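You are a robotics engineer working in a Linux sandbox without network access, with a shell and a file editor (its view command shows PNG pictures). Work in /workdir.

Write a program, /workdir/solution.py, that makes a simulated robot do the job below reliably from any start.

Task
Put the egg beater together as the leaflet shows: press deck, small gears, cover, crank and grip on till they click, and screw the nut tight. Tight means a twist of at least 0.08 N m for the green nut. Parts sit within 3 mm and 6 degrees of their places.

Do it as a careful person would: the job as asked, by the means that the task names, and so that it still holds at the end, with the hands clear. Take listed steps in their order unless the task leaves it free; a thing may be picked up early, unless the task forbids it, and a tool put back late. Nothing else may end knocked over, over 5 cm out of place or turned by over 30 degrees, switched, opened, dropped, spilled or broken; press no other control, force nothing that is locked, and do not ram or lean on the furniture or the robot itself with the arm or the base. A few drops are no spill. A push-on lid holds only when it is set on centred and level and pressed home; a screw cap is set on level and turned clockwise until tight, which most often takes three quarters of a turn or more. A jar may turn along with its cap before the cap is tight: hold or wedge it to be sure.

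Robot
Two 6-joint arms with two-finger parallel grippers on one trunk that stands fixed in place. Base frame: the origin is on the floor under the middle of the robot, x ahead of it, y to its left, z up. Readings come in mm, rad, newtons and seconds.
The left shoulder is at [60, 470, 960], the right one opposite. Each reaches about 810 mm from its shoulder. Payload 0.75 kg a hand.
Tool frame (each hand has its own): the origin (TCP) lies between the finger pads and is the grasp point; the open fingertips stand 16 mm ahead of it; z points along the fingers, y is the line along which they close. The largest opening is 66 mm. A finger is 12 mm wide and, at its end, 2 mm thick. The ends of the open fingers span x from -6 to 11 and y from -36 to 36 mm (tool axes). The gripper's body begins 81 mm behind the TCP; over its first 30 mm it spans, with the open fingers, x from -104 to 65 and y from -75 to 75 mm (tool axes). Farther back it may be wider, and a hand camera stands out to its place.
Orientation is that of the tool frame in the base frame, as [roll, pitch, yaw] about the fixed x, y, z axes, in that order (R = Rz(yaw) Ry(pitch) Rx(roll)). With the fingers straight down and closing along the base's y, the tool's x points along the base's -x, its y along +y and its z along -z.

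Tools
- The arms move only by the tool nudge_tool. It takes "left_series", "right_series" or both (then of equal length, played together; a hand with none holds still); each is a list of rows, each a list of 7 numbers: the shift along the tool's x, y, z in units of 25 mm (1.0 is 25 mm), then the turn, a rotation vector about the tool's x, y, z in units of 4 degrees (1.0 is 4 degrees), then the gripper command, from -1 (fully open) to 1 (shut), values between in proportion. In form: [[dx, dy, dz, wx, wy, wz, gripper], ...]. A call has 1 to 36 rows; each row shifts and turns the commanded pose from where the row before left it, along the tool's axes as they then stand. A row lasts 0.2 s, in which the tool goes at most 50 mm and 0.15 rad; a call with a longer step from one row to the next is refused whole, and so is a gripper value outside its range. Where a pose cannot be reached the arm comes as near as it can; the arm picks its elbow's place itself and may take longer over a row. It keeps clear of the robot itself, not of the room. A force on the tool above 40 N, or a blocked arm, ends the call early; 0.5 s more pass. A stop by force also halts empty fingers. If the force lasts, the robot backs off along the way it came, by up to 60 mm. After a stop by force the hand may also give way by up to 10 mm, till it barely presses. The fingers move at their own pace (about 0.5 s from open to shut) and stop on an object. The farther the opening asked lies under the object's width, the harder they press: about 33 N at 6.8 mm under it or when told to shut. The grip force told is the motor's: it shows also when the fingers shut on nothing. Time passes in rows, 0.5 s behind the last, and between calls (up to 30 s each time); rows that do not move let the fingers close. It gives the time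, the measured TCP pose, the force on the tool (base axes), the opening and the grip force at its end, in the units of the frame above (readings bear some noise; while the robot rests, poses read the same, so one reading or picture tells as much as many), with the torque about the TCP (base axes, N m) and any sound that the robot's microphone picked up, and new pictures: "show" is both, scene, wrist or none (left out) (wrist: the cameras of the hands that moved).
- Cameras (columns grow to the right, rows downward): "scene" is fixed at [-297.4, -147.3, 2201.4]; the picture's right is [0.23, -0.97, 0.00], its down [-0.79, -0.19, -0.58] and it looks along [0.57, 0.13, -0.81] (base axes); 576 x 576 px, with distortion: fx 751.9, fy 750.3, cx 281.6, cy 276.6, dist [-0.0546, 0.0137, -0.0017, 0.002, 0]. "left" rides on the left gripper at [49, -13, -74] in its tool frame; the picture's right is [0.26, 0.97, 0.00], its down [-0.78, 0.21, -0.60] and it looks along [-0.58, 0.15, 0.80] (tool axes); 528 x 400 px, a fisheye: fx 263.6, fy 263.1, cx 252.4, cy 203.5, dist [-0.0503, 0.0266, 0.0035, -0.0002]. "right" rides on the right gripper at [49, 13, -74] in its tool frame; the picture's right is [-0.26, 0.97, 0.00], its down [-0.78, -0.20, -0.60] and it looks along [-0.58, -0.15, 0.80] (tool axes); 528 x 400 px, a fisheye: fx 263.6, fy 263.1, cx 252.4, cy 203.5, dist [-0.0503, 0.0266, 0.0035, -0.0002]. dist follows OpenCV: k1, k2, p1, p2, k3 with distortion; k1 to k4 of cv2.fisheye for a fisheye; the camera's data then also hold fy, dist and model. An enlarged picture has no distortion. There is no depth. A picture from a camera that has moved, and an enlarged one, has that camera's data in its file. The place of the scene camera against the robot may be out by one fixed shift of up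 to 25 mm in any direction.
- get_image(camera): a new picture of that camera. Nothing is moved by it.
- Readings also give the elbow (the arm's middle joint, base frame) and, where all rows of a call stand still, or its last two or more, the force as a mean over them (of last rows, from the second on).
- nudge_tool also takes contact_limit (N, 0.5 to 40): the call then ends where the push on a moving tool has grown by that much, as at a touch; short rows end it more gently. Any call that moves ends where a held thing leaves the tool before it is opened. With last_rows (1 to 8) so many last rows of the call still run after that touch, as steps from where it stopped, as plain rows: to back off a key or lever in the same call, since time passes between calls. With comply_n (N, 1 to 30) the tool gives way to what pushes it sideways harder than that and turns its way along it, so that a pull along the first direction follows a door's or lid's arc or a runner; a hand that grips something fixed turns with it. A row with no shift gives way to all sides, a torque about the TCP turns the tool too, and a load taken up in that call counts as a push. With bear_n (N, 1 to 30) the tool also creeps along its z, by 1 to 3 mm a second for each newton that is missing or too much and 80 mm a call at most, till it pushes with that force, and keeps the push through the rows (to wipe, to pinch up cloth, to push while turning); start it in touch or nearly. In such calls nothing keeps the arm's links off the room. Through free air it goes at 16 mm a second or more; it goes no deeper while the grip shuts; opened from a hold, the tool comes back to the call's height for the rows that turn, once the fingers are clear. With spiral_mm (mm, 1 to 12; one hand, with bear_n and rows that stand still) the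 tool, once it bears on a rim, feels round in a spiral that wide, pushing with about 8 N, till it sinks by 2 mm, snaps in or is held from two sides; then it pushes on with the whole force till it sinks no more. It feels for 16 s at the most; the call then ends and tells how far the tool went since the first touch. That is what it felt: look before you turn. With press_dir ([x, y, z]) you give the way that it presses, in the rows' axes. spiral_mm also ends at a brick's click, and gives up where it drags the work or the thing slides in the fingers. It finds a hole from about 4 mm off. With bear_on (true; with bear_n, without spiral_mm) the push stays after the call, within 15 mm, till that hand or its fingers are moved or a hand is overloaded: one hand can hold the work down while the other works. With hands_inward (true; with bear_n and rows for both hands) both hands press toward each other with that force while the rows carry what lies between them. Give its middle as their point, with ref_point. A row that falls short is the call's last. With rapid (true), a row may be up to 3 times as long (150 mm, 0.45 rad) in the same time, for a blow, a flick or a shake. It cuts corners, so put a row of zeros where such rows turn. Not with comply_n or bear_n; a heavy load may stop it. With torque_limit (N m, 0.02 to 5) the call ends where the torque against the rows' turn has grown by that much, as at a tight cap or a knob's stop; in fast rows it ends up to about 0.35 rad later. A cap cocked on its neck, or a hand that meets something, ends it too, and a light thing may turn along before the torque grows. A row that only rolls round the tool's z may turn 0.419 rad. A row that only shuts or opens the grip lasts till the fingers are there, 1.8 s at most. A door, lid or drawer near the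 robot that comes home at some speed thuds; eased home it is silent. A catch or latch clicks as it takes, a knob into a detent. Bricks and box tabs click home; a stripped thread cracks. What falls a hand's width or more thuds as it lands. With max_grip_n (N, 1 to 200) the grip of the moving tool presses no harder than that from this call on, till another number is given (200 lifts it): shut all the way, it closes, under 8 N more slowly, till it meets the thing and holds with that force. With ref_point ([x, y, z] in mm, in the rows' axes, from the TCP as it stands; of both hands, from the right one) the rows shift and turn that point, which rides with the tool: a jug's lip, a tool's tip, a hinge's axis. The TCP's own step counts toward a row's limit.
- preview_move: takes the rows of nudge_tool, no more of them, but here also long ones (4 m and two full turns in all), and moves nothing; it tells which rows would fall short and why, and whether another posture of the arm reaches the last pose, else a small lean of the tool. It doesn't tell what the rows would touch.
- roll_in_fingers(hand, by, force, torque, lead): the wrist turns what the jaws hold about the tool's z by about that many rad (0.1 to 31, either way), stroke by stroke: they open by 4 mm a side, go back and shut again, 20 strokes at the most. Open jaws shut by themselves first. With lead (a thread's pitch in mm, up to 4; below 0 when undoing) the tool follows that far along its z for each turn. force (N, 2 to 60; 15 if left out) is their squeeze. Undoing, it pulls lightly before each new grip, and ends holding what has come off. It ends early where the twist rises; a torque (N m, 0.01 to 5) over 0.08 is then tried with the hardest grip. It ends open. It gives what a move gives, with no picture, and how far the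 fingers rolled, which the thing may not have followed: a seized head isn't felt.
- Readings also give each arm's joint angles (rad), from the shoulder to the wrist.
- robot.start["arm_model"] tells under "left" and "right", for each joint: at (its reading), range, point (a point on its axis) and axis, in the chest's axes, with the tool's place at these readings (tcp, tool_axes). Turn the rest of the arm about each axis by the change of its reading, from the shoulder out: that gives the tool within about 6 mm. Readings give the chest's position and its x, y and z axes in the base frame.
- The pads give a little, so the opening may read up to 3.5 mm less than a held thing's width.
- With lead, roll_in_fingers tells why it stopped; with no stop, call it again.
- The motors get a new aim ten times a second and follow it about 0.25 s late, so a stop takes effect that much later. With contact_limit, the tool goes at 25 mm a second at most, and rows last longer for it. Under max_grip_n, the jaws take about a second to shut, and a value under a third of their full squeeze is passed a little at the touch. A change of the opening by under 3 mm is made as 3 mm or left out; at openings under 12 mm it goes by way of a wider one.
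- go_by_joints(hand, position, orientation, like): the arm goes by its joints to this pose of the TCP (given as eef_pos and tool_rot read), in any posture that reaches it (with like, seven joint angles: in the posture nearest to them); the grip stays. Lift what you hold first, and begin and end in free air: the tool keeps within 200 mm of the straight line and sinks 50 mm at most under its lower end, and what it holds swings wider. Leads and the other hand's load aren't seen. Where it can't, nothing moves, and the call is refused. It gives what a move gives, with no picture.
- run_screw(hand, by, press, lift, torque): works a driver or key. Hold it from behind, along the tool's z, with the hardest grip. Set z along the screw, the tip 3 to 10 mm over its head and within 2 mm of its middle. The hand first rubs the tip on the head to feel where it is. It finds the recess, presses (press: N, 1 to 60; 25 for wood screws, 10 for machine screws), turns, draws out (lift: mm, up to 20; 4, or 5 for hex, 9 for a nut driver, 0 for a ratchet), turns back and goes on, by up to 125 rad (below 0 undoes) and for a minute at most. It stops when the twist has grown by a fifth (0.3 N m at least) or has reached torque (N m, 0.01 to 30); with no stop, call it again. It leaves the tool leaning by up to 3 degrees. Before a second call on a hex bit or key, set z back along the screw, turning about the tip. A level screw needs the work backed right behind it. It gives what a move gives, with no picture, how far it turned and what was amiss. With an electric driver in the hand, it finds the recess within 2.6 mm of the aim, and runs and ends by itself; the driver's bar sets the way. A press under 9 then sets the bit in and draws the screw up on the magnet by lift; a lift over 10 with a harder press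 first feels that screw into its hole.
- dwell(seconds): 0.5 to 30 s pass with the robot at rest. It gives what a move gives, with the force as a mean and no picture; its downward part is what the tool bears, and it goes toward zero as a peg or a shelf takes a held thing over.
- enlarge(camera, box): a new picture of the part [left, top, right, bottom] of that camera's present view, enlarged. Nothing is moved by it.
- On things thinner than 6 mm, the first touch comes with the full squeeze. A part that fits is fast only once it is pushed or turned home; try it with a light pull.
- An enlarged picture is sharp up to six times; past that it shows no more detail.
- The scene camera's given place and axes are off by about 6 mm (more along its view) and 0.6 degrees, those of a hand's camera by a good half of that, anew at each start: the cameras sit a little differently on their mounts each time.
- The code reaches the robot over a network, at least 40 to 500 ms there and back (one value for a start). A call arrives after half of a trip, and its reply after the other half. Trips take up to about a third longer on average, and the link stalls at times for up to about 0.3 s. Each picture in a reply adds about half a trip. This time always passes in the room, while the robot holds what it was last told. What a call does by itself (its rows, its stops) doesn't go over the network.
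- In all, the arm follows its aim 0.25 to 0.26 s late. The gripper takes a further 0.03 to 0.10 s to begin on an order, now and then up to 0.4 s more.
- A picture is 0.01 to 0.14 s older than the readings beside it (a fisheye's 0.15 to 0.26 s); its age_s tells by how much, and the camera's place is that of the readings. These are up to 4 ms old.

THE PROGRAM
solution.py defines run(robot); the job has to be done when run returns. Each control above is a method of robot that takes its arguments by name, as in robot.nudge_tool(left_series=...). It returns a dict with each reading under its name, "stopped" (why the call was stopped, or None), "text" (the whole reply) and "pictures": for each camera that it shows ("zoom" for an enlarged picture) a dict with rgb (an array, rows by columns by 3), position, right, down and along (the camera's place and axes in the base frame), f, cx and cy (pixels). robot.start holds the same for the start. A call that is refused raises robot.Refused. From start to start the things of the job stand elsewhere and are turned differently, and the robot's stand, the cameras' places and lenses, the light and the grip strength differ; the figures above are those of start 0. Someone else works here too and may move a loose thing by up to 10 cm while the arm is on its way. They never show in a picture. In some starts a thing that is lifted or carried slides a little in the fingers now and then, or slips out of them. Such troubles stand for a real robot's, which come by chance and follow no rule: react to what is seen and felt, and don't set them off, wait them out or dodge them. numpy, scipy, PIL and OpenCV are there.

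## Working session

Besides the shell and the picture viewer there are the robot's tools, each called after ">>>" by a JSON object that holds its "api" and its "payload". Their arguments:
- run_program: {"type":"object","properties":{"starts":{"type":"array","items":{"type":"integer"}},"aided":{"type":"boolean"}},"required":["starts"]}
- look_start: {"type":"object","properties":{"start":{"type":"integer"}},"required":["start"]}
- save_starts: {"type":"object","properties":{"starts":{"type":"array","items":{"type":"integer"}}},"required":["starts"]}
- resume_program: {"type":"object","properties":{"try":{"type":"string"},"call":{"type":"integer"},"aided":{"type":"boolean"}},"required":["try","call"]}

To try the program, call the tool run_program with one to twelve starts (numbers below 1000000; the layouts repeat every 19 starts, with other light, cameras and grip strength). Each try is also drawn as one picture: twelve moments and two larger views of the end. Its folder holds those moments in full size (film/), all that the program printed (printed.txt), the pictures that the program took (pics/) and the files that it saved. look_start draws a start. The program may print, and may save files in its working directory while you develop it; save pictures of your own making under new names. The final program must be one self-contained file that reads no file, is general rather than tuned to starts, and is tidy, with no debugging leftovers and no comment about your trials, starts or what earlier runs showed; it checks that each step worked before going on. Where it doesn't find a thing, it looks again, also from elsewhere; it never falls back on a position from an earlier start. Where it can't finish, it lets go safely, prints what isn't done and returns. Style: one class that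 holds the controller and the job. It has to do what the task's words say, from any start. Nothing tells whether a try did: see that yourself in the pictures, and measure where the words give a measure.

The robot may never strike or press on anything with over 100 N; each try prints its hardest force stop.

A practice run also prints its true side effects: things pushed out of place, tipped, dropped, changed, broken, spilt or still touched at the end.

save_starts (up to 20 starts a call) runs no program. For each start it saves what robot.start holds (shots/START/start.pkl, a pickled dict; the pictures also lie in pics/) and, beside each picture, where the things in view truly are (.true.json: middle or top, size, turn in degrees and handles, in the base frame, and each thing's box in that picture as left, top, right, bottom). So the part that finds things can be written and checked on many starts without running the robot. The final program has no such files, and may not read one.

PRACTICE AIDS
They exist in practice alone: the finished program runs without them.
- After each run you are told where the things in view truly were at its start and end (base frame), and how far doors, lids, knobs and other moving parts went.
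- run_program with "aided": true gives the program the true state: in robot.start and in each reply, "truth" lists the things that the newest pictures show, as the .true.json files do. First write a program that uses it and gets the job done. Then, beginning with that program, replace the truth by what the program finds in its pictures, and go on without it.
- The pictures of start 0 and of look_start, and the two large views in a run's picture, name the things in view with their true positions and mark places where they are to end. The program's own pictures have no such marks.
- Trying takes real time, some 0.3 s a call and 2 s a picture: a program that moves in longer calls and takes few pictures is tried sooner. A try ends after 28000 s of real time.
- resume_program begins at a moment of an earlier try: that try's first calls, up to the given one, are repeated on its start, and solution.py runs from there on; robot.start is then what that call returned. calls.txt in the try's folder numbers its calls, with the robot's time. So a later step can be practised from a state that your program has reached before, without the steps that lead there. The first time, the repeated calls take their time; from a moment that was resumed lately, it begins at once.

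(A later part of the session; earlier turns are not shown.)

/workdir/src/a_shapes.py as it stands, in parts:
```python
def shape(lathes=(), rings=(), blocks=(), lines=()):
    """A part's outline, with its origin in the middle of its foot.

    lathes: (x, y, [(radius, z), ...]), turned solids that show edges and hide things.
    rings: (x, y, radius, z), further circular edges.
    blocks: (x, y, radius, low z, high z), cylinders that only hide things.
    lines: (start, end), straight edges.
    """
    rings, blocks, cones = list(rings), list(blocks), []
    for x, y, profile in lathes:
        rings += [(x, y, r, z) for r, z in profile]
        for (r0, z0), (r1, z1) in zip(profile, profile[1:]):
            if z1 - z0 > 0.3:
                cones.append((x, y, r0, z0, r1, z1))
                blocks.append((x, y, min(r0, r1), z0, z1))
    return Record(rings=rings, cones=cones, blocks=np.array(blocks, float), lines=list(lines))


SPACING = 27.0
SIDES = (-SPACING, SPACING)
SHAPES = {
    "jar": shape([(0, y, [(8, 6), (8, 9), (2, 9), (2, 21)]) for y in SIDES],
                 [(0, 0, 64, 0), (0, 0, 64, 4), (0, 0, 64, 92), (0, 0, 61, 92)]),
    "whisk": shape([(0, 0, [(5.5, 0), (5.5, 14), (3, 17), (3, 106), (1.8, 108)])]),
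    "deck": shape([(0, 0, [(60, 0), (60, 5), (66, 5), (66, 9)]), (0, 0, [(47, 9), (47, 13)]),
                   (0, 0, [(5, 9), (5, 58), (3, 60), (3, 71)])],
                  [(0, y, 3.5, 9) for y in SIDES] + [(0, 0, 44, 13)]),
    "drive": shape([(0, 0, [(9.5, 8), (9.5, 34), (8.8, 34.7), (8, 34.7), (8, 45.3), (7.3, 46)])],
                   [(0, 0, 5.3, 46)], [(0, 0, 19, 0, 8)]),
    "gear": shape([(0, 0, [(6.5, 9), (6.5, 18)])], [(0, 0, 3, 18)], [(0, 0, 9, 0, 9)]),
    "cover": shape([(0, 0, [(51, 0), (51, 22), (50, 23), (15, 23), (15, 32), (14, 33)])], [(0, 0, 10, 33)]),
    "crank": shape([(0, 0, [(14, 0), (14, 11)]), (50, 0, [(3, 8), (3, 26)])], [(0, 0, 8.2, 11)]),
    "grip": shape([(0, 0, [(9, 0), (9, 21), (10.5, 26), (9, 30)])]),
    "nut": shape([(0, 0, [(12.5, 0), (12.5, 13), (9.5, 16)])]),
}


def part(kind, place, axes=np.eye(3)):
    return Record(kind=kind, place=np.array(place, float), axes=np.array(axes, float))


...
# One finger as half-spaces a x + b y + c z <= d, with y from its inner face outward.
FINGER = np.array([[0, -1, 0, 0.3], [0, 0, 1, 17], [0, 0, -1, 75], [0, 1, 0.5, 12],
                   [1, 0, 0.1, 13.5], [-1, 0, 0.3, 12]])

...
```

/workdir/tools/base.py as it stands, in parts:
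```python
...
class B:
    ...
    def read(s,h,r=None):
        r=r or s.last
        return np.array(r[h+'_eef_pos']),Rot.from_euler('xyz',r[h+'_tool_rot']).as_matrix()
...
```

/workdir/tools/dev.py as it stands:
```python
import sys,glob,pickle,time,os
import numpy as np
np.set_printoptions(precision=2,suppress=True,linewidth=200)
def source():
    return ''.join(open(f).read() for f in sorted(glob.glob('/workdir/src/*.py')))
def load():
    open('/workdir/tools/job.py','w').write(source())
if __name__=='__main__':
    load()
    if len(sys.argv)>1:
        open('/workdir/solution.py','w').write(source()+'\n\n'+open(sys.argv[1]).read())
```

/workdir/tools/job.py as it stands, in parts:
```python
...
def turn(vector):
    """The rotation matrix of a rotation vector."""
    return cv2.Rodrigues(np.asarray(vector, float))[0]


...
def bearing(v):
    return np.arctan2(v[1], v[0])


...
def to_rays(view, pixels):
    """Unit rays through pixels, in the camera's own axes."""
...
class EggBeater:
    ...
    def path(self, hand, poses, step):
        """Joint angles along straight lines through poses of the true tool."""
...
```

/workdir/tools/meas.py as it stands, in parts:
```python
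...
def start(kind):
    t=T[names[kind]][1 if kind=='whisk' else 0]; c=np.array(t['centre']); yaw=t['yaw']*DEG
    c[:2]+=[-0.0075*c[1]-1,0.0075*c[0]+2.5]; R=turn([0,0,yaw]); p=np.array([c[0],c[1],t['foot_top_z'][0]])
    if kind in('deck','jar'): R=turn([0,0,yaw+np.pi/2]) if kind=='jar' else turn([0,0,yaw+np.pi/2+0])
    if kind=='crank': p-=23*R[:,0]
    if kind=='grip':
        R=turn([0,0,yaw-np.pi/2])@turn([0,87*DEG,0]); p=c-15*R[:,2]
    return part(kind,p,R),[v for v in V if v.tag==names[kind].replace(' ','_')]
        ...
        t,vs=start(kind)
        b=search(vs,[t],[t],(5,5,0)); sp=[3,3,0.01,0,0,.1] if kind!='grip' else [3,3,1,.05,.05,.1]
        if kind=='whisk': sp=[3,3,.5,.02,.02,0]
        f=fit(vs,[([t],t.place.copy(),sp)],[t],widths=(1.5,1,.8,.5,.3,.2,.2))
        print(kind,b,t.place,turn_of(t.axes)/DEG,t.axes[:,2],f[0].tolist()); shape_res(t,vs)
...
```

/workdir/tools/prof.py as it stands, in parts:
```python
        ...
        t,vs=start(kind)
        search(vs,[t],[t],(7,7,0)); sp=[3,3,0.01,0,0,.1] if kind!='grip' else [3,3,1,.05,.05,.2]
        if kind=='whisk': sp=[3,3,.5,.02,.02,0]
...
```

```bash
cd /workdir
python3 - <<'EOF'
import re
s=open('src/a_shapes.py').read()
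a=s.index('SPACING = '); b=s.index('def part(')
s=s[:a]+'''SPACING = 27.0
SIDES = (-SPACING, SPACING)
SHAPES = {
    "jar": shape([(0, y, [(7, 6), (7, 9), (2, 9), (2, 20), (1.2, 22)]) for y in SIDES],
                 [(0, 0, 64, 0), (0, 0, 64, 4), (0, 0, 64, 92), (0, 0, 61, 92)]),
    "whisk": shape([(0, 0, [(5.5, 0), (5.5, 14), (3, 17), (3, 104), (1.2, 108)])]),
    "deck": shape([(0, 0, [(60, 0), (60, 6), (66, 6), (66, 10), (46.5, 10), (46.5, 15.5), (45.5, 16.5)]),
                   (0, 0, [(5, 10), (5, 55), (4, 56), (3, 56), (3, 65.5), (1.8, 67)])],
                  [(x, 0, 3.5, 10) for x in SIDES] + [(0, 0, 43.6, 16.5)]),
    "drive": shape([(0, 0, [(10, 8), (10, 34), (9.3, 34.7), (8, 34.7), (8, 45.3), (7.2, 46.3)])],
                   [(0, 0, 5.3, 46.3)], [(0, 0, 19, 0, 8)]),
    "gear": shape([(0, 0, [(7, 8), (7, 18)])], [(0, 0, 3.15, 18)], [(0, 0, 9, 0, 8)]),
    "cover": shape([(0, 0, [(51, 0), (51, 22.5), (50, 23.5), (16, 23.5), (16, 31.7), (15, 32.7)])],
                   [(0, 0, 10.6, 32.7)]),
    "crank": shape([(0, 0, [(14.2, 0), (14.2, 11.5)]), (50, 0, [(3, 8), (3, 23.5), (2, 25)])],
                   [(0, 0, 8.2, 11.5)]),
    "grip": shape([(0, 0, [(9.2, 0), (9.2, 20), (10.6, 24.7), (9.2, 28.5)])]),
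    "nut": shape([(0, 0, [(12.8, 0), (12.8, 13), (10, 16)])]),
}


'''+s[b:]
s=s.replace('''FINGER = np.array([[0, -1, 0, 0.3], [0, 0, 1, 17], [0, 0, -1, 75], [0, 1, 0.5, 12],
                   [1, 0, 0.1, 13.5], [-1, 0, 0.3, 12]])''','''FINGER = np.array([[0, -1, 0, 0.5], [0, 0, 1, 17], [0, 0, -1, 52], [0, 1, 0.45, 10.7],
                   [1, 0, 0.28, 14], [-1, 0, 0.36, 10.5]])''')
open('src/a_shapes.py','w').write(s)
s=open('tools/meas.py').read()
s=s.replace("R=turn([0,0,yaw+np.pi/2]) if kind=='jar' else turn([0,0,yaw+np.pi/2+0])","R=turn([0,0,yaw+np.pi/2]) if kind=='jar' else turn([0,0,yaw+np.pi/2+0])")
s=s.replace("sp=[3,3,0.01,0,0,.1] if kind!='grip' else [3,3,1,.05,.05,.1]","sp=[3,3,0.5,0,0,.1] if kind!='grip' else [3,3,1,.05,.05,.2]").replace("widths=(1.5,1,.8,.5,.3,.2,.2))","widths=(2,1.5,1.5,1,1,.8,.5,.3,.2,.2),slack=3)").replace("(5,5,0)","(7,7,0)")
open('tools/meas.py','w').write(s)
s=open('tools/prof.py').read()
s=s.replace("sp=[3,3,0.01,0,0,.1]","sp=[3,3,0.5,0,0,.1]").replace(".2,.2))",".2,.2),slack=3)")
open('tools/prof.py','w').write(s)
EOF
python3 tools/dev.py; python3 tools/meas.py 0.6 deck jar whisk
```

```text
deck [ 5.44 -0.78  0.  ] [547.89 206.89 901.56] [ 0.    0.   16.98] [0. 0. 1.] [[857.0, 981.0], [881.0, 1015.0], [738.0, 856.0]]
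    (0, 0, 43.6, 16.5) dr,dz [-0.13  0.01] n 509 w 0.72
    (0, 0, 66, 6) dr,dz [ 0.02 -0.73] n 146 w 0.79
    (0, 0, 66, 10) dr,dz [ 0.02 -0.01] n 575 w 0.78
    (0, 0, 46.5, 10) dr,dz [-0.04  0.3 ] n 224 w 0.36
    (0, 0, 46.5, 15.5) dr,dz [ 0.03 -0.09] n 509 w 0.48
    (0, 0, 45.5, 16.5) dr,dz [0.12 0.18] n 528 w 0.26
    (0, 0, 5, 55) dr,dz [ 0.17 -0.11] n 47 w 0.3
    (0, 0, 4, 56) dr,dz [0.06 0.05] n 33 w 0.26
    (0, 0, 3, 56) dr,dz [0.37 0.6 ] n 19 w 0.3
    (0, 0, 3, 65.5) dr,dz [0.06 0.83] n 30 w 0.25
    (0, 0, 1.8, 67) dr,dz [0.06 0.85] n 24 w 0.26
    (0, 0, 66, 6, 66, 10) dr,dz [0.08 0.  ] n 10 w 0.87
    (0, 0, 46.5, 10, 46.5, 15.5) dr,dz [0.06 0.  ] n 18 w 0.65
    (0, 0, 5, 10, 5, 55) dr,dz [-0.03  0.  ] n 144 w 0.72
    (0, 0, 3, 56, 3, 65.5) dr,dz [-0.06  0.  ] n 32 w 0.59
    (0, 0, 3, 65.5, 1.8, 67) dr,dz [0.84 0.  ] n 4 w 0.39
jar [ 5.44 -2.33  0.  ] [550.37  28.81 899.52] [  0.    0.  174.1] [0. 0. 1.] [[376.0, 725.0], [525.0, 882.0]]
    (0, 0, 64, 0) dr,dz [0.08 0.2 ] n 318 w 0.2
    (0, 0, 64, 4) dr,dz [ 0.02 -0.01] n 327 w 0.32
    (0, 0, 64, 92) dr,dz [-0.04 -0.05] n 327 w 0.35
    (0, 0, 61, 92) dr,dz [0.11 0.01] n 337 w 0.33
    (0, -27.0, 7, 6) dr,dz [0.02 0.12] n 28 w 0.1
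    (0, -27.0, 7, 9) dr,dz [ 0.05 -0.34] n 50 w 0.02
    (0, -27.0, 2, 9) dr,dz [ 0.06 -0.42] n 9 w 0.11
    (0, -27.0, 2, 20) dr,dz [-0.28  0.32] n 13 w 0.04
    (0, -27.0, 1.2, 22) dr,dz [-0.03 -0.04] n 16 w 0.05
    (0, 27.0, 7, 6) dr,dz [0.12 0.13] n 28 w 0.29
    (0, 27.0, 7, 9) dr,dz [0.28 0.28] n 50 w 0.26
    (0, 27.0, 2, 9) dr,dz [-0.03  0.17] n 8 w 0.2
    (0, 27.0, 2, 20) dr,dz [0.15 0.1 ] n 12 w 0.1
    (0, 27.0, 1.2, 22) dr,dz [0.34 0.19] n 16 w 0.11
    (0, -27.0, 7, 6, 7, 9) dr,dz [0.16 0.  ] n 4 w 0.03
    (0, -27.0, 2, 9, 2, 20) dr,dz [-0.  0.] n 26 w 0.11
    (0, -27.0, 2, 20, 1.2, 22) dr,dz [-0.24  0.  ] n 4 w 0.11
    (0, 27.0, 7, 6, 7, 9) dr,dz [0.14 0.  ] n 4 w 0.15
    (0, 27.0, 2, 9, 2, 20) dr,dz [-0.05  0.  ] n 26 w 0.19
    (0, 27.0, 2, 20, 1.2, 22) dr,dz [-0.05  0.  ] n 4 w 0.06
whisk [ 5.44 -1.56  0.  ] [389.57 163.74 914.33] [  -0.3    0.7 -108. ] [ 0.01 -0.01  1.  ] [[113.0, 180.0], [122.0, 210.0], [139.0, 210.0]]
    (0, 0, 5.5, 0) dr,dz [ 0.13 -0.35] n 36 w 0.05
    (0, 0, 5.5, 14) dr,dz [0.23 0.42] n 56 w 0.28
    (0, 0, 3, 17) dr,dz [-0.02  0.4 ] n 21 w 0.11
    (0, 0, 3, 104) dr,dz [0.11 0.09] n 33 w 0.15
    (0, 0, 1.2, 108) dr,dz [-0.54 -0.01] n 24 w 0.22
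    (0, 0, 5.5, 0, 5.5, 14) dr,dz [0.1 0. ] n 54 w 0.11
    (0, 0, 3, 17, 3, 104) dr,dz [0.02 0.  ] n 354 w 0.38
    (0, 0, 3, 104, 1.2, 108) dr,dz [0.15 0.  ] n 16 w 0.35
    (0, 0, 5.5, 14, 3, 17) dr,dz [-0.15  0.  ] n 6 w 0.31
```

View /workdir/v/a.png

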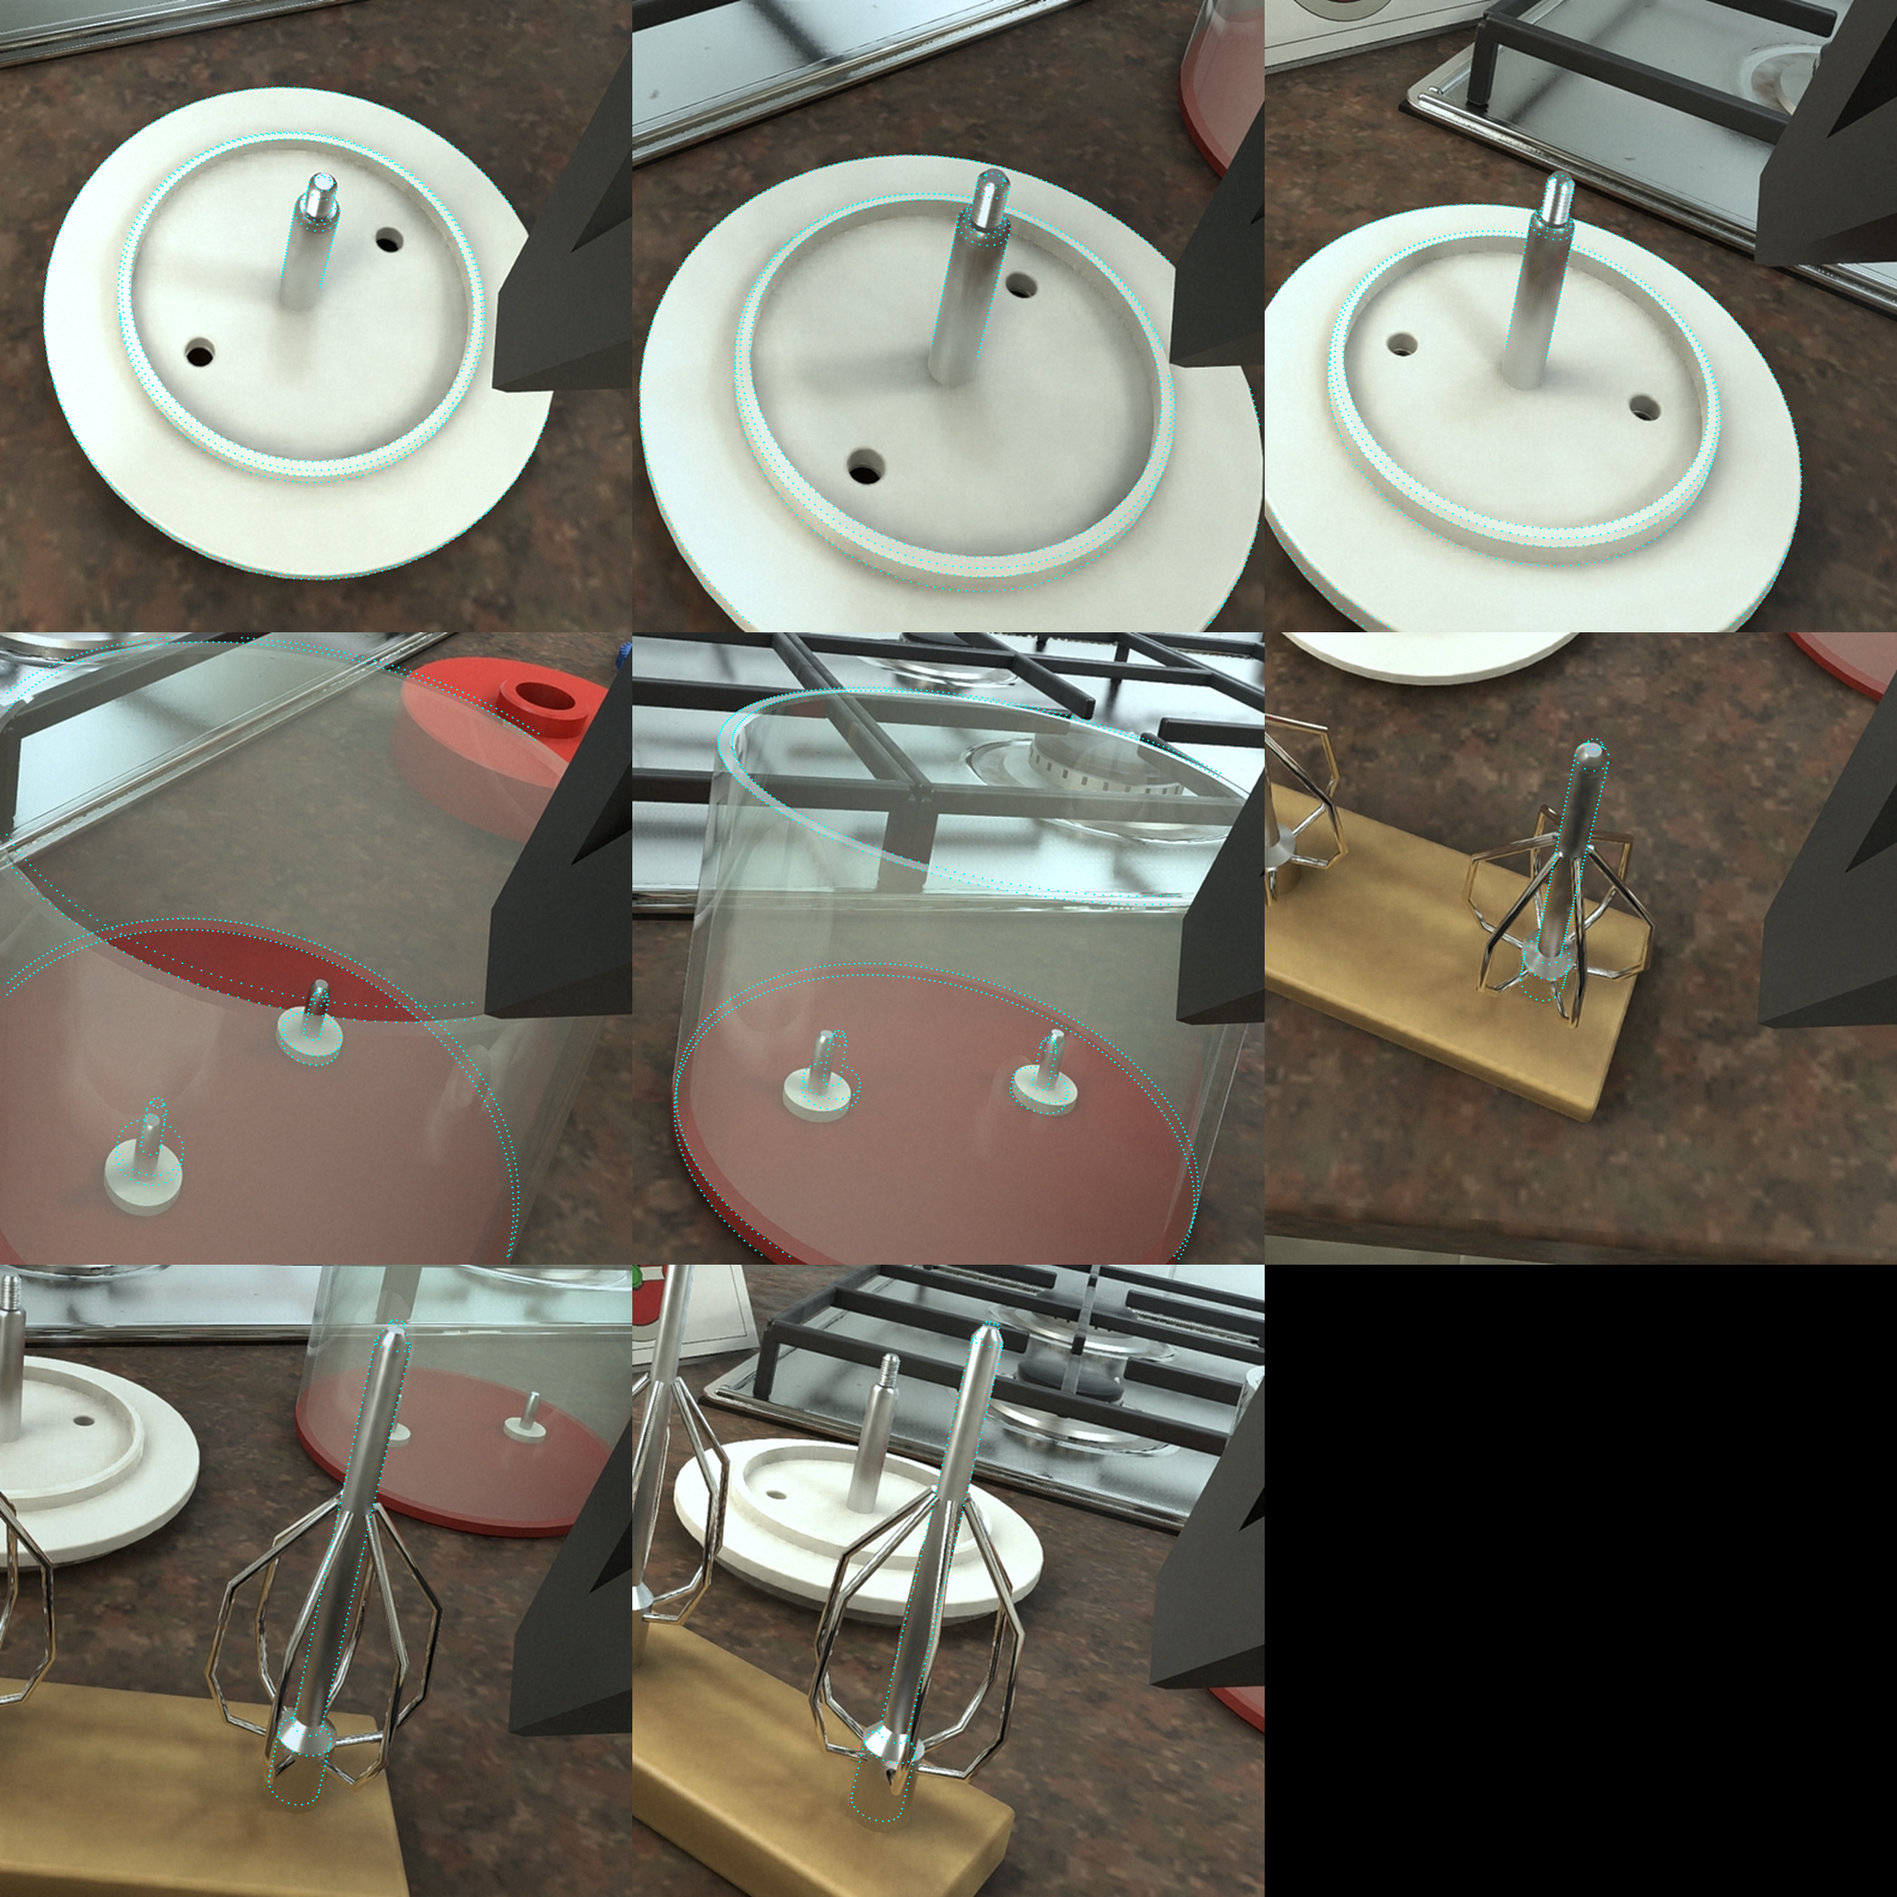

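```bash
cd /workdir && cat > tools/tri.py <<'EOF'
import sys; sys.path.insert(0,'/workdir/tools')
from meas import *
def ray(k,uv,cell):
    v=V[k]; org=np.array([cell%3,cell//3])*644; px=528-(np.array(uv)-org)/(644/528)-0.5
    return v.place,to_rays(v,px)@v.axes.T
def tri(*rays):
    A=sum(np.eye(3)-np.outer(d,d) for o,d in rays); b=sum((np.eye(3)-np.outer(d,d))@o for o,d in rays); x=np.linalg.solve(A,b)
    return x,[float(round(np.linalg.norm(np.cross(x-o,d)),2)) for o,d in rays]
a=tri(ray(29,(203,358),0),ray(30,(882,474),1),ray(31,(1428,351),2)); b=tri(ray(29,(397,244),0),ray(30,(1040,290),1),ray(31,(1675,414),2))
print(a,b,np.linalg.norm(a[0]-b[0]),(a[0]+b[0])/2,bearing(a[0]-b[0])/DEG)
a=tri(ray(35,(155,1139),3),ray(36,(842,1053),4)); b=tri(ray(35,(326,1001),3),ray(36,(1076,1051),4)); print(a,b,np.linalg.norm(a[0]-b[0]),(a[0]+b[0])/2)
a=tri(ray(35,(146,1194),3),ray(36,(832,1113),4)); b=tri(ray(35,(316,1050),3),ray(36,(1064,1106),4)); print(a,b,np.linalg.norm(a[0]-b[0]),(a[0]+b[0])/2,bearing(a[0]-b[0])/DEG)
print('whisk top',tri(ray(32,(1620,763),5),ray(33,(403,1355),6),ray(34,(1007,1350),7)))
print('wire join',tri(ray(32,(1603,864),5),ray(33,(365,1535),6),ray(34,(966,1520),7)))
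print('hub top',tri(ray(32,(1577,972),5),ray(33,(314,1768),6),ray(34,(908,1778),7)))
EOF
python3 tools/tri.py
```

```text
(array([539.14, 235.98, 912.88]), [0.21, 0.1, 0.12]) (array([557.45, 178.68, 913.04]), [0.29, 0.1, 0.33]) 60.15622786087844 [548.3  207.33 912.96] 107.72509308072883
(array([551.65,  59.56, 923.02]), [0.15, 0.15]) (array([550.19,  -0.57, 922.96]), [0.27, 0.27]) 60.144816954528444 [550.92  29.49 922.99]
(array([551.78,  59.42, 906.82]), [0.06, 0.06]) (array([549.77,  -0.52, 907.61]), [0.14, 0.14]) 59.98600221691131 [550.77  29.45 907.21] 88.08089684046136
whisk top (array([ 388.98,  163.8 , 1022.45]), [0.76, 0.43, 0.61])
wire join (array([387.82, 163.72, 987.82]), [0.15, 0.44, 0.48])
hub top (array([389.  , 163.41, 929.95]), [0.76, 0.6, 0.22])
```

```bash
cd /workdir && python3 - <<'EOF'
s=open('src/a_shapes.py').read()
a=s.index('SPACING = '); b=s.index('def part(')
s=s[:a]+'''SIDES = (-30.0, 30.0)
SHAPES = {
    "jar": shape([(x, 0, [(7, 4), (7, 7), (2, 7), (2, 21), (1.2, 23)]) for x in SIDES],
                 [(0, 0, 64, 0), (0, 0, 64, 4), (0, 0, 64, 92), (0, 0, 61, 92)]),
    "whisk": shape([(0, 0, [(6.5, 0), (6.5, 16), (3, 19), (3, 104), (1.2, 108)])]),
    "deck": shape([(0, 0, [(60, 0), (60, 7), (66, 7), (66, 12), (46.5, 12), (46.5, 17.5), (45.5, 18.5)]),
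                   (0, 0, [(5, 12), (5, 57), (4, 58), (3, 58), (3, 68.3), (1.8, 70)])],
                  [(x, 0, 3.3, 12) for x in SIDES] + [(0, 0, 43.5, 18.5)], [(0, 0, 66, 7, 12)]),
    "drive": shape([(0, 0, [(10, 8), (10, 34), (9.3, 34.7), (8, 34.7), (8, 45.3), (7.2, 46.3)])],
                   [(0, 0, 5.3, 46.3)], [(0, 0, 19, 0, 8)]),
    "gear": shape([(0, 0, [(7, 8), (7, 18)])], [(0, 0, 3.15, 18)], [(0, 0, 9, 0, 8)]),
    "cover": shape([(0, 0, [(51, 0), (51, 22.5), (50, 23.5), (16, 23.5), (16, 31.7), (15, 32.7)])],
                   [(0, 0, 10.6, 32.7)]),
    "crank": shape([(0, 0, [(14.2, 0), (14.2, 11.5)]), (50, 0, [(3, 8), (3, 23.5), (2, 25)])],
                   [(0, 0, 8.2, 11.5)]),
    "grip": shape([(0, 0, [(9.2, 0), (9.2, 20), (10.6, 24.7), (9.2, 28.5)])]),
    "nut": shape([(0, 0, [(12.8, 0), (12.8, 13), (10, 16)])]),
}


'''+s[b:]
s=s.replace('''                cones.append((x, y, r0, z0, r1, z1))
                blocks.append((x, y, min(r0, r1), z0, z1))''','''                cones.append((x, y, r0, z0, r1, z1))
                blocks.append((x, y, min(r0, r1), z0, z1))''')
s=s.replace('(0, 0, [(60, 0), (60, 7), (66, 7), (66, 12), (46.5, 12), (46.5, 17.5), (45.5, 18.5)]),','(0, 0, [(60, 0), (60, 7), (66, 7), (66, 12)]),')
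s=s.replace('[(0, 0, 43.5, 18.5)], [(0, 0, 66, 7, 12)]),','[(0, 0, 43.5, 18.5), (0, 0, 46.5, 17.5)]),')
open('src/a_shapes.py','w').write(s)
s=open('tools/meas.py').read()
s=s.replace("    if kind in('deck','jar'): R=turn([0,0,yaw+np.pi/2]) if kind=='jar' else turn([0,0,yaw+np.pi/2+0])\n","")
open('tools/meas.py','w').write(s)
EOF
python3 tools/dev.py; python3 tools/meas.py 0.6 deck jar whisk crank cover grip drive gear nut; python3 tools/prof.py "[('drive',(0,0),(15,24),(-2,11)),('gear',(0,0),(6,13),(-2,11)),('crank',(50,0),(1,6),(5,30)),('jar',(0,0),(55,67),(-2,10)),('whisk',(0,0),(2,9),(-2,24))]" | cut -c1-60 | awk '/^[a-z]/{n=0} n++<7'; python3 tools/meas.py 0.6 crank grip drive gear >/dev/null
```

```text
deck [ 4.67 -0.78  0.  ] [547.79 206.88 900.36] [  0.     0.   -72.15] [0. 0. 1.] [[714.0, 773.0], [717.0, 775.0], [620.0, 677.0]]
    (-30.0, 0, 3.3, 12) dr,dz [ 0.37 -0.01] n 38 w 0.66
    (30.0, 0, 3.3, 12) dr,dz [0.34 0.01] n 38 w 0.72
    (0, 0, 43.5, 18.5) dr,dz [-0.03  0.02] n 503 w 0.74
    (0, 0, 46.5, 17.5) dr,dz [ 0.02 -0.07] n 532 w 0.46
    (0, 0, 66, 7) dr,dz [0.01 0.22] n 141 w 0.84
    (0, 0, 66, 12) dr,dz [ 0.02 -0.02] n 569 w 0.78
    (0, 0, 5, 12) dr,dz [0.14 0.48] n 30 w 0.21
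    (0, 0, 5, 57) dr,dz [0.17 0.01] n 45 w 0.31
    (0, 0, 4, 58) dr,dz [0.08 0.11] n 33 w 0.24
    (0, 0, 3, 58) dr,dz [0.22 0.46] n 19 w 0.26
    (0, 0, 3, 68.3) dr,dz [-0.02  0.41] n 31 w 0.36
    (0, 0, 1.8, 70) dr,dz [0.04 0.06] n 24 w 0.45
    (0, 0, 66, 7, 66, 12) dr,dz [0.09 0.  ] n 13 w 0.87
    (0, 0, 5, 12, 5, 57) dr,dz [-0.03  0.  ] n 168 w 0.65
    (0, 0, 3, 58, 3, 68.3) dr,dz [-0.06  0.  ] n 38 w 0.63
    (0, 0, 3, 68.3, 1.8, 70) dr,dz [0.23 0.  ] n 4 w 0.78
jar [ 5.44 -2.33  0.  ] [550.19  28.8  899.52] [ 0.    0.   87.66] [0. 0. 1.] [[376.0, 734.0], [589.0, 893.0]]
    (0, 0, 64, 0) dr,dz [0.07 0.22] n 319 w 0.2
    (0, 0, 64, 4) dr,dz [-0.    0.02] n 327 w 0.31
    (0, 0, 64, 92) dr,dz [-0.04 -0.05] n 325 w 0.34
    (0, 0, 61, 92) dr,dz [ 0.12 -0.01] n 337 w 0.33
    (-30.0, 0, 7, 4) dr,dz [0.38 0.2 ] n 29 w 0.25
    (-30.0, 0, 7, 7) dr,dz [0.52 0.28] n 51 w 0.24
    (-30.0, 0, 2, 7) dr,dz [0.15 0.35] n 8 w 0.2
    (-30.0, 0, 2, 21) dr,dz [-0.15 -0.08] n 12 w 0.19
    (-30.0, 0, 1.2, 23) dr,dz [ 0.19 -0.01] n 16 w 0.23
    (30.0, 0, 7, 4) dr,dz [0.41 0.4 ] n 29 w 0.38
    (30.0, 0, 7, 7) dr,dz [0.31 0.15] n 51 w 0.23
    (30.0, 0, 2, 7) dr,dz [0.25 0.48] n 9 w 0.22
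    (30.0, 0, 2, 21) dr,dz [-0.26  0.15] n 13 w 0.15
    (30.0, 0, 1.2, 23) dr,dz [0.1  0.05] n 16 w 0.18
    (-30.0, 0, 7, 4, 7, 7) dr,dz [0.5 0. ] n 4 w 0.24
    (-30.0, 0, 2, 7, 2, 21) dr,dz [0.03 0.  ] n 34 w 0.39
    (-30.0, 0, 2, 21, 1.2, 23) dr,dz [-0.14  0.  ] n 4 w 0.32
    (30.0, 0, 7, 4, 7, 7) dr,dz [0.43 0.  ] n 4 w 0.18
    (30.0, 0, 2, 7, 2, 21) dr,dz [0.12 0.  ] n 34 w 0.23
    (30.0, 0, 2, 21, 1.2, 23) dr,dz [0.09 0.  ] n 4 w 0.3
whisk [ 5.44 -1.56  0.  ] [389.22 163.45 914.29] [  -0.16    0.24 -108.  ] [ 0. -0.  1.] [[127.0, 188.0], [144.0, 213.0], [158.0, 220.0]]
    (0, 0, 6.5, 0) dr,dz [-0.08 -0.87] n 44 w 0.16
    (0, 0, 6.5, 16) dr,dz [0.1  0.05] n 69 w 0.44
    (0, 0, 3, 19) dr,dz [-0.11  1.03] n 21 w 0.28
    (0, 0, 3, 104) dr,dz [0.07 0.22] n 33 w 0.15
    (0, 0, 1.2, 108) dr,dz [-0.39 -0.02] n 24 w 0.32
    (0, 0, 6.5, 0, 6.5, 16) dr,dz [-0.09  0.  ] n 64 w 0.27
    (0, 0, 3, 19, 3, 104) dr,dz [-0.01  0.  ] n 346 w 0.4
    (0, 0, 3, 104, 1.2, 108) dr,dz [0.27 0.  ] n 16 w 0.33
    (0, 0, 6.5, 16, 3, 19) dr,dz [0.58 0.  ] n 4 w 0.23
crank [4.67 0.   0.  ] [420.57  41.49 900.65] [  -0.     -0.   -123.03] [0. 0. 1.] [[230.0, 272.0], [211.0, 280.0]]
    (0, 0, 8.2, 11.5) dr,dz [-0.04  0.01] n 104 w 0.78
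    (0, 0, 14.2, 0) dr,dz [-0.11 -0.43] n 85 w 0.33
    (0, 0, 14.2, 11.5) dr,dz [-0.13  0.03] n 181 w 0.76
    (50, 0, 3, 8) dr,dz [-0.02 -0.22] n 21 w 0.18
    (50, 0, 3, 23.5) dr,dz [-0.02  0.24] n 29 w 0.17
    (50, 0, 2, 25) dr,dz [ 0.11 -0.1 ] n 25 w 0.39
    (0, 0, 14.2, 0, 14.2, 11.5) dr,dz [-0.15  0.  ] n 41 w 0.5
    (50, 0, 3, 8, 3, 23.5) dr,dz [-0.01  0.  ] n 62 w 0.43
    (50, 0, 3, 23.5, 2, 25) dr,dz [0.04 0.  ] n 4 w 0.31
cover [ 4.67 -0.78  0.  ] [ 571.88 -184.31  900.61] [  -0.   -0. -111.] [0. 0. 1.] [[670.0, 735.0], [629.0, 665.0]]
    (0, 0, 10.6, 32.7) dr,dz [ 0.01 -0.12] n 114 w 0.79
    (0, 0, 51, 0) dr,dz [-0.06 -0.38] n 182 w 0.62
    (0, 0, 51, 22.5) dr,dz [-0.01  0.05] n 229 w 0.74
    (0, 0, 50, 23.5) dr,dz [-0.02  0.12] n 431 w 0.6
    (0, 0, 16, 23.5) dr,dz [-0.05 -0.03] n 86 w 0.6
    (0, 0, 16, 31.7) dr,dz [ 0.13 -0.17] n 113 w 0.54
    (0, 0, 15, 32.7) dr,dz [-0.02 -0.13] n 162 w 0.34
    (0, 0, 51, 0, 51, 22.5) dr,dz [-0.05  0.  ] n 51 w 0.69
    (0, 0, 51, 22.5, 50, 23.5) dr,dz [0.02 0.  ] n 2 w 0.85
    (0, 0, 16, 23.5, 16, 31.7) dr,dz [-0.06  0.  ] n 26 w 0.5
    (0, 0, 16, 31.7, 15, 32.7) dr,dz [0.14 0.  ] n 4 w 0.22
grip [3.11 2.33 0.  ] [ 517.34 -274.63  909.18] [ 109.67   22.12 -119.01] [-0.92 -0.39  0.08] [[286.0, 368.0], [347.0, 428.0], [316.0, 394.0]]
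    (0, 0, 9.2, 0) dr,dz [-0.01 -0.05] n 156 w 0.56
    (0, 0, 9.2, 20) dr,dz [0.24 0.96] n 156 w 0.17
    (0, 0, 10.6, 24.7) dr,dz [-0.06 -0.3 ] n 251 w 0.25
    (0, 0, 9.2, 28.5) dr,dz [ 0.12 -0.03] n 317 w 0.41
    (0, 0, 9.2, 0, 9.2, 20) dr,dz [-0.11  0.  ] n 218 w 0.49
    (0, 0, 9.2, 20, 10.6, 24.7) dr,dz [-0.01  0.  ] n 50 w 0.34
    (0, 0, 10.6, 24.7, 9.2, 28.5) dr,dz [0.12 0.  ] n 42 w 0.37
drive [4.67 1.56 0.  ] [ 565.06 -330.2   900.88] [  -0.     -0.   -116.99] [0. 0. 1.] [[425.0, 453.0], [487.0, 507.0], [399.0, 464.0]]
    (0, 0, 5.3, 46.3) dr,dz [-0.05  0.02] n 144 w 0.8
    (0, 0, 10, 8) dr,dz [-0.08  0.2 ] n 137 w 0.44
    (0, 0, 10, 34) dr,dz [ 0.02 -0.31] n 182 w 0.57
    (0, 0, 9.3, 34.7) dr,dz [ 0.07 -0.28] n 164 w 0.34
    (0, 0, 8, 34.7) dr,dz [ 0.02 -0.38] n 112 w 0.39
    (0, 0, 8, 45.3) dr,dz [0.01 0.16] n 164 w 0.66
    (0, 0, 7.2, 46.3) dr,dz [0.03 0.04] n 197 w 0.46
    (0, 0, 10, 8, 10, 34) dr,dz [-0.01  0.  ] n 224 w 0.56
    (0, 0, 8, 34.7, 8, 45.3) dr,dz [-0.01  0.  ] n 90 w 0.55
    (0, 0, 10, 34, 9.3, 34.7) dr,dz [-0.18  0.  ] n 4 w 0.72
    (0, 0, 8, 45.3, 7.2, 46.3) dr,dz [0.15 0.  ] n 6 w 0.63
gear [3.11 0.   0.  ] [ 406.29 -259.4   900.28] [ 0.  0. 11.] [0. 0. 1.] [[182.0, 182.0], [210.0, 211.0], [206.0, 206.0]]
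    (0, 0, 3.15, 18) dr,dz [ 0.03 -0.01] n 111 w 0.83
    (0, 0, 7, 8) dr,dz [-0.03  0.  ] n 127 w 0.51
    (0, 0, 7, 18) dr,dz [ 0.04 -0.  ] n 249 w 0.79
    (0, 0, 7, 8, 7, 18) dr,dz [-0.01  0.  ] n 112 w 0.51
nut [ 2.33 -0.78  0.  ] [ 395.44 -159.74  900.51] [  0.     0.   -50.01] [0. 0. 1.] [[290.0, 364.0], [345.0, 387.0], [325.0, 384.0]]
    (0, 0, 12.8, 0) dr,dz [0.09 0.48] n 224 w 0.16
    (0, 0, 12.8, 13) dr,dz [0.17 0.05] n 370 w 0.22
    (0, 0, 10, 16) dr,dz [-0.07 -0.03] n 361 w 0.49
    (0, 0, 12.8, 0, 12.8, 13) dr,dz [0.09 0.  ] n 148 w 0.29
    (0, 0, 12.8, 13, 10, 16) dr,dz [0.15 0.  ] n 32 w 0.43
drive (0, 0) [ 565.06 -330.2   900.88] [0. 0. 1.]
    r 18.5 z 8.3  0.19 [0.21 0.18 0.18]
    r 21.1 z 0.1  0.18 [0.21 0.13 0.21]
    r 21.3 z 8.5  0.16 [0.19 0.16 0.12]
    r 21.3 z 1.7  0.15 [0.22 0.13 0.11]
    r 21.2 z 2.8  0.14 [0.2  0.13 0.1 ]
    r 21.3 z 3.7  0.13 [0.17 0.11 0.1 ]
gear (0, 0) [ 406.29 -259.4   900.28] [0. 0. 1.]
    r 7.1 z 8.1  0.32 [0.29 0.34 0.33]
    r 11.2 z 0.0  0.23 [0.2  0.23 0.25]
    r 8.6 z 8.1  0.18 [0.23 0.15 0.17]
    r 11.3 z 8.1  0.16 [0.18 0.15 0.16]
    r 11.3 z 1.3  0.16 [0.19 0.12 0.15]
    r 10.2 z -1.0  0.15 [0.1  0.2  0.15]
crank (50, 0) [420.57  41.49 900.65] [0. 0. 1.]
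    r 2.1 z 25.1  0.47 [0.78 0.15]
    r 1.5 z 25.8  0.30 [0.23 0.37]
    r 3.0 z 24.0  0.23 [0.32 0.14]
    r 3.1 z 10.2  0.23 [0.28 0.18]
    r 3.0 z 10.9  0.21 [0.3  0.13]
    r 2.4 z 10.0  0.21 [0.23 0.19]
jar (0, 0) [550.19  28.8  899.52] [0. 0. 1.]
    r 64.0 z 4.2  0.28 [0.22 0.35]
    r 65.4 z 2.7  0.24 [0.2  0.27]
    r 59.8 z 4.3  0.24 [0.2  0.27]
    r 61.3 z 6.3  0.23 [0.18 0.29]
    r 64.2 z 0.2  0.18 [0.17 0.19]
    r 59.2 z 7.7  0.18 [0.18 0.18]
whisk (0, 0) [389.22 163.45 914.29] [ 0. -0.  1.]
    r 6.5 z 15.9  0.38 [0.36 0.35 0.44]
    r 3.0 z 20.4  0.29 [0.28 0.3  0.3 ]
    r 7.5 z 14.8  0.14 [0.16 0.13 0.15]
    r 3.2 z 23.2  0.14 [0.13 0.14 0.16]
    r 8.4 z 17.7  0.14 [0.13 0.16 0.13]
    r 8.9 z 0.9  0.14 [0.15 0.13 0.14]
```

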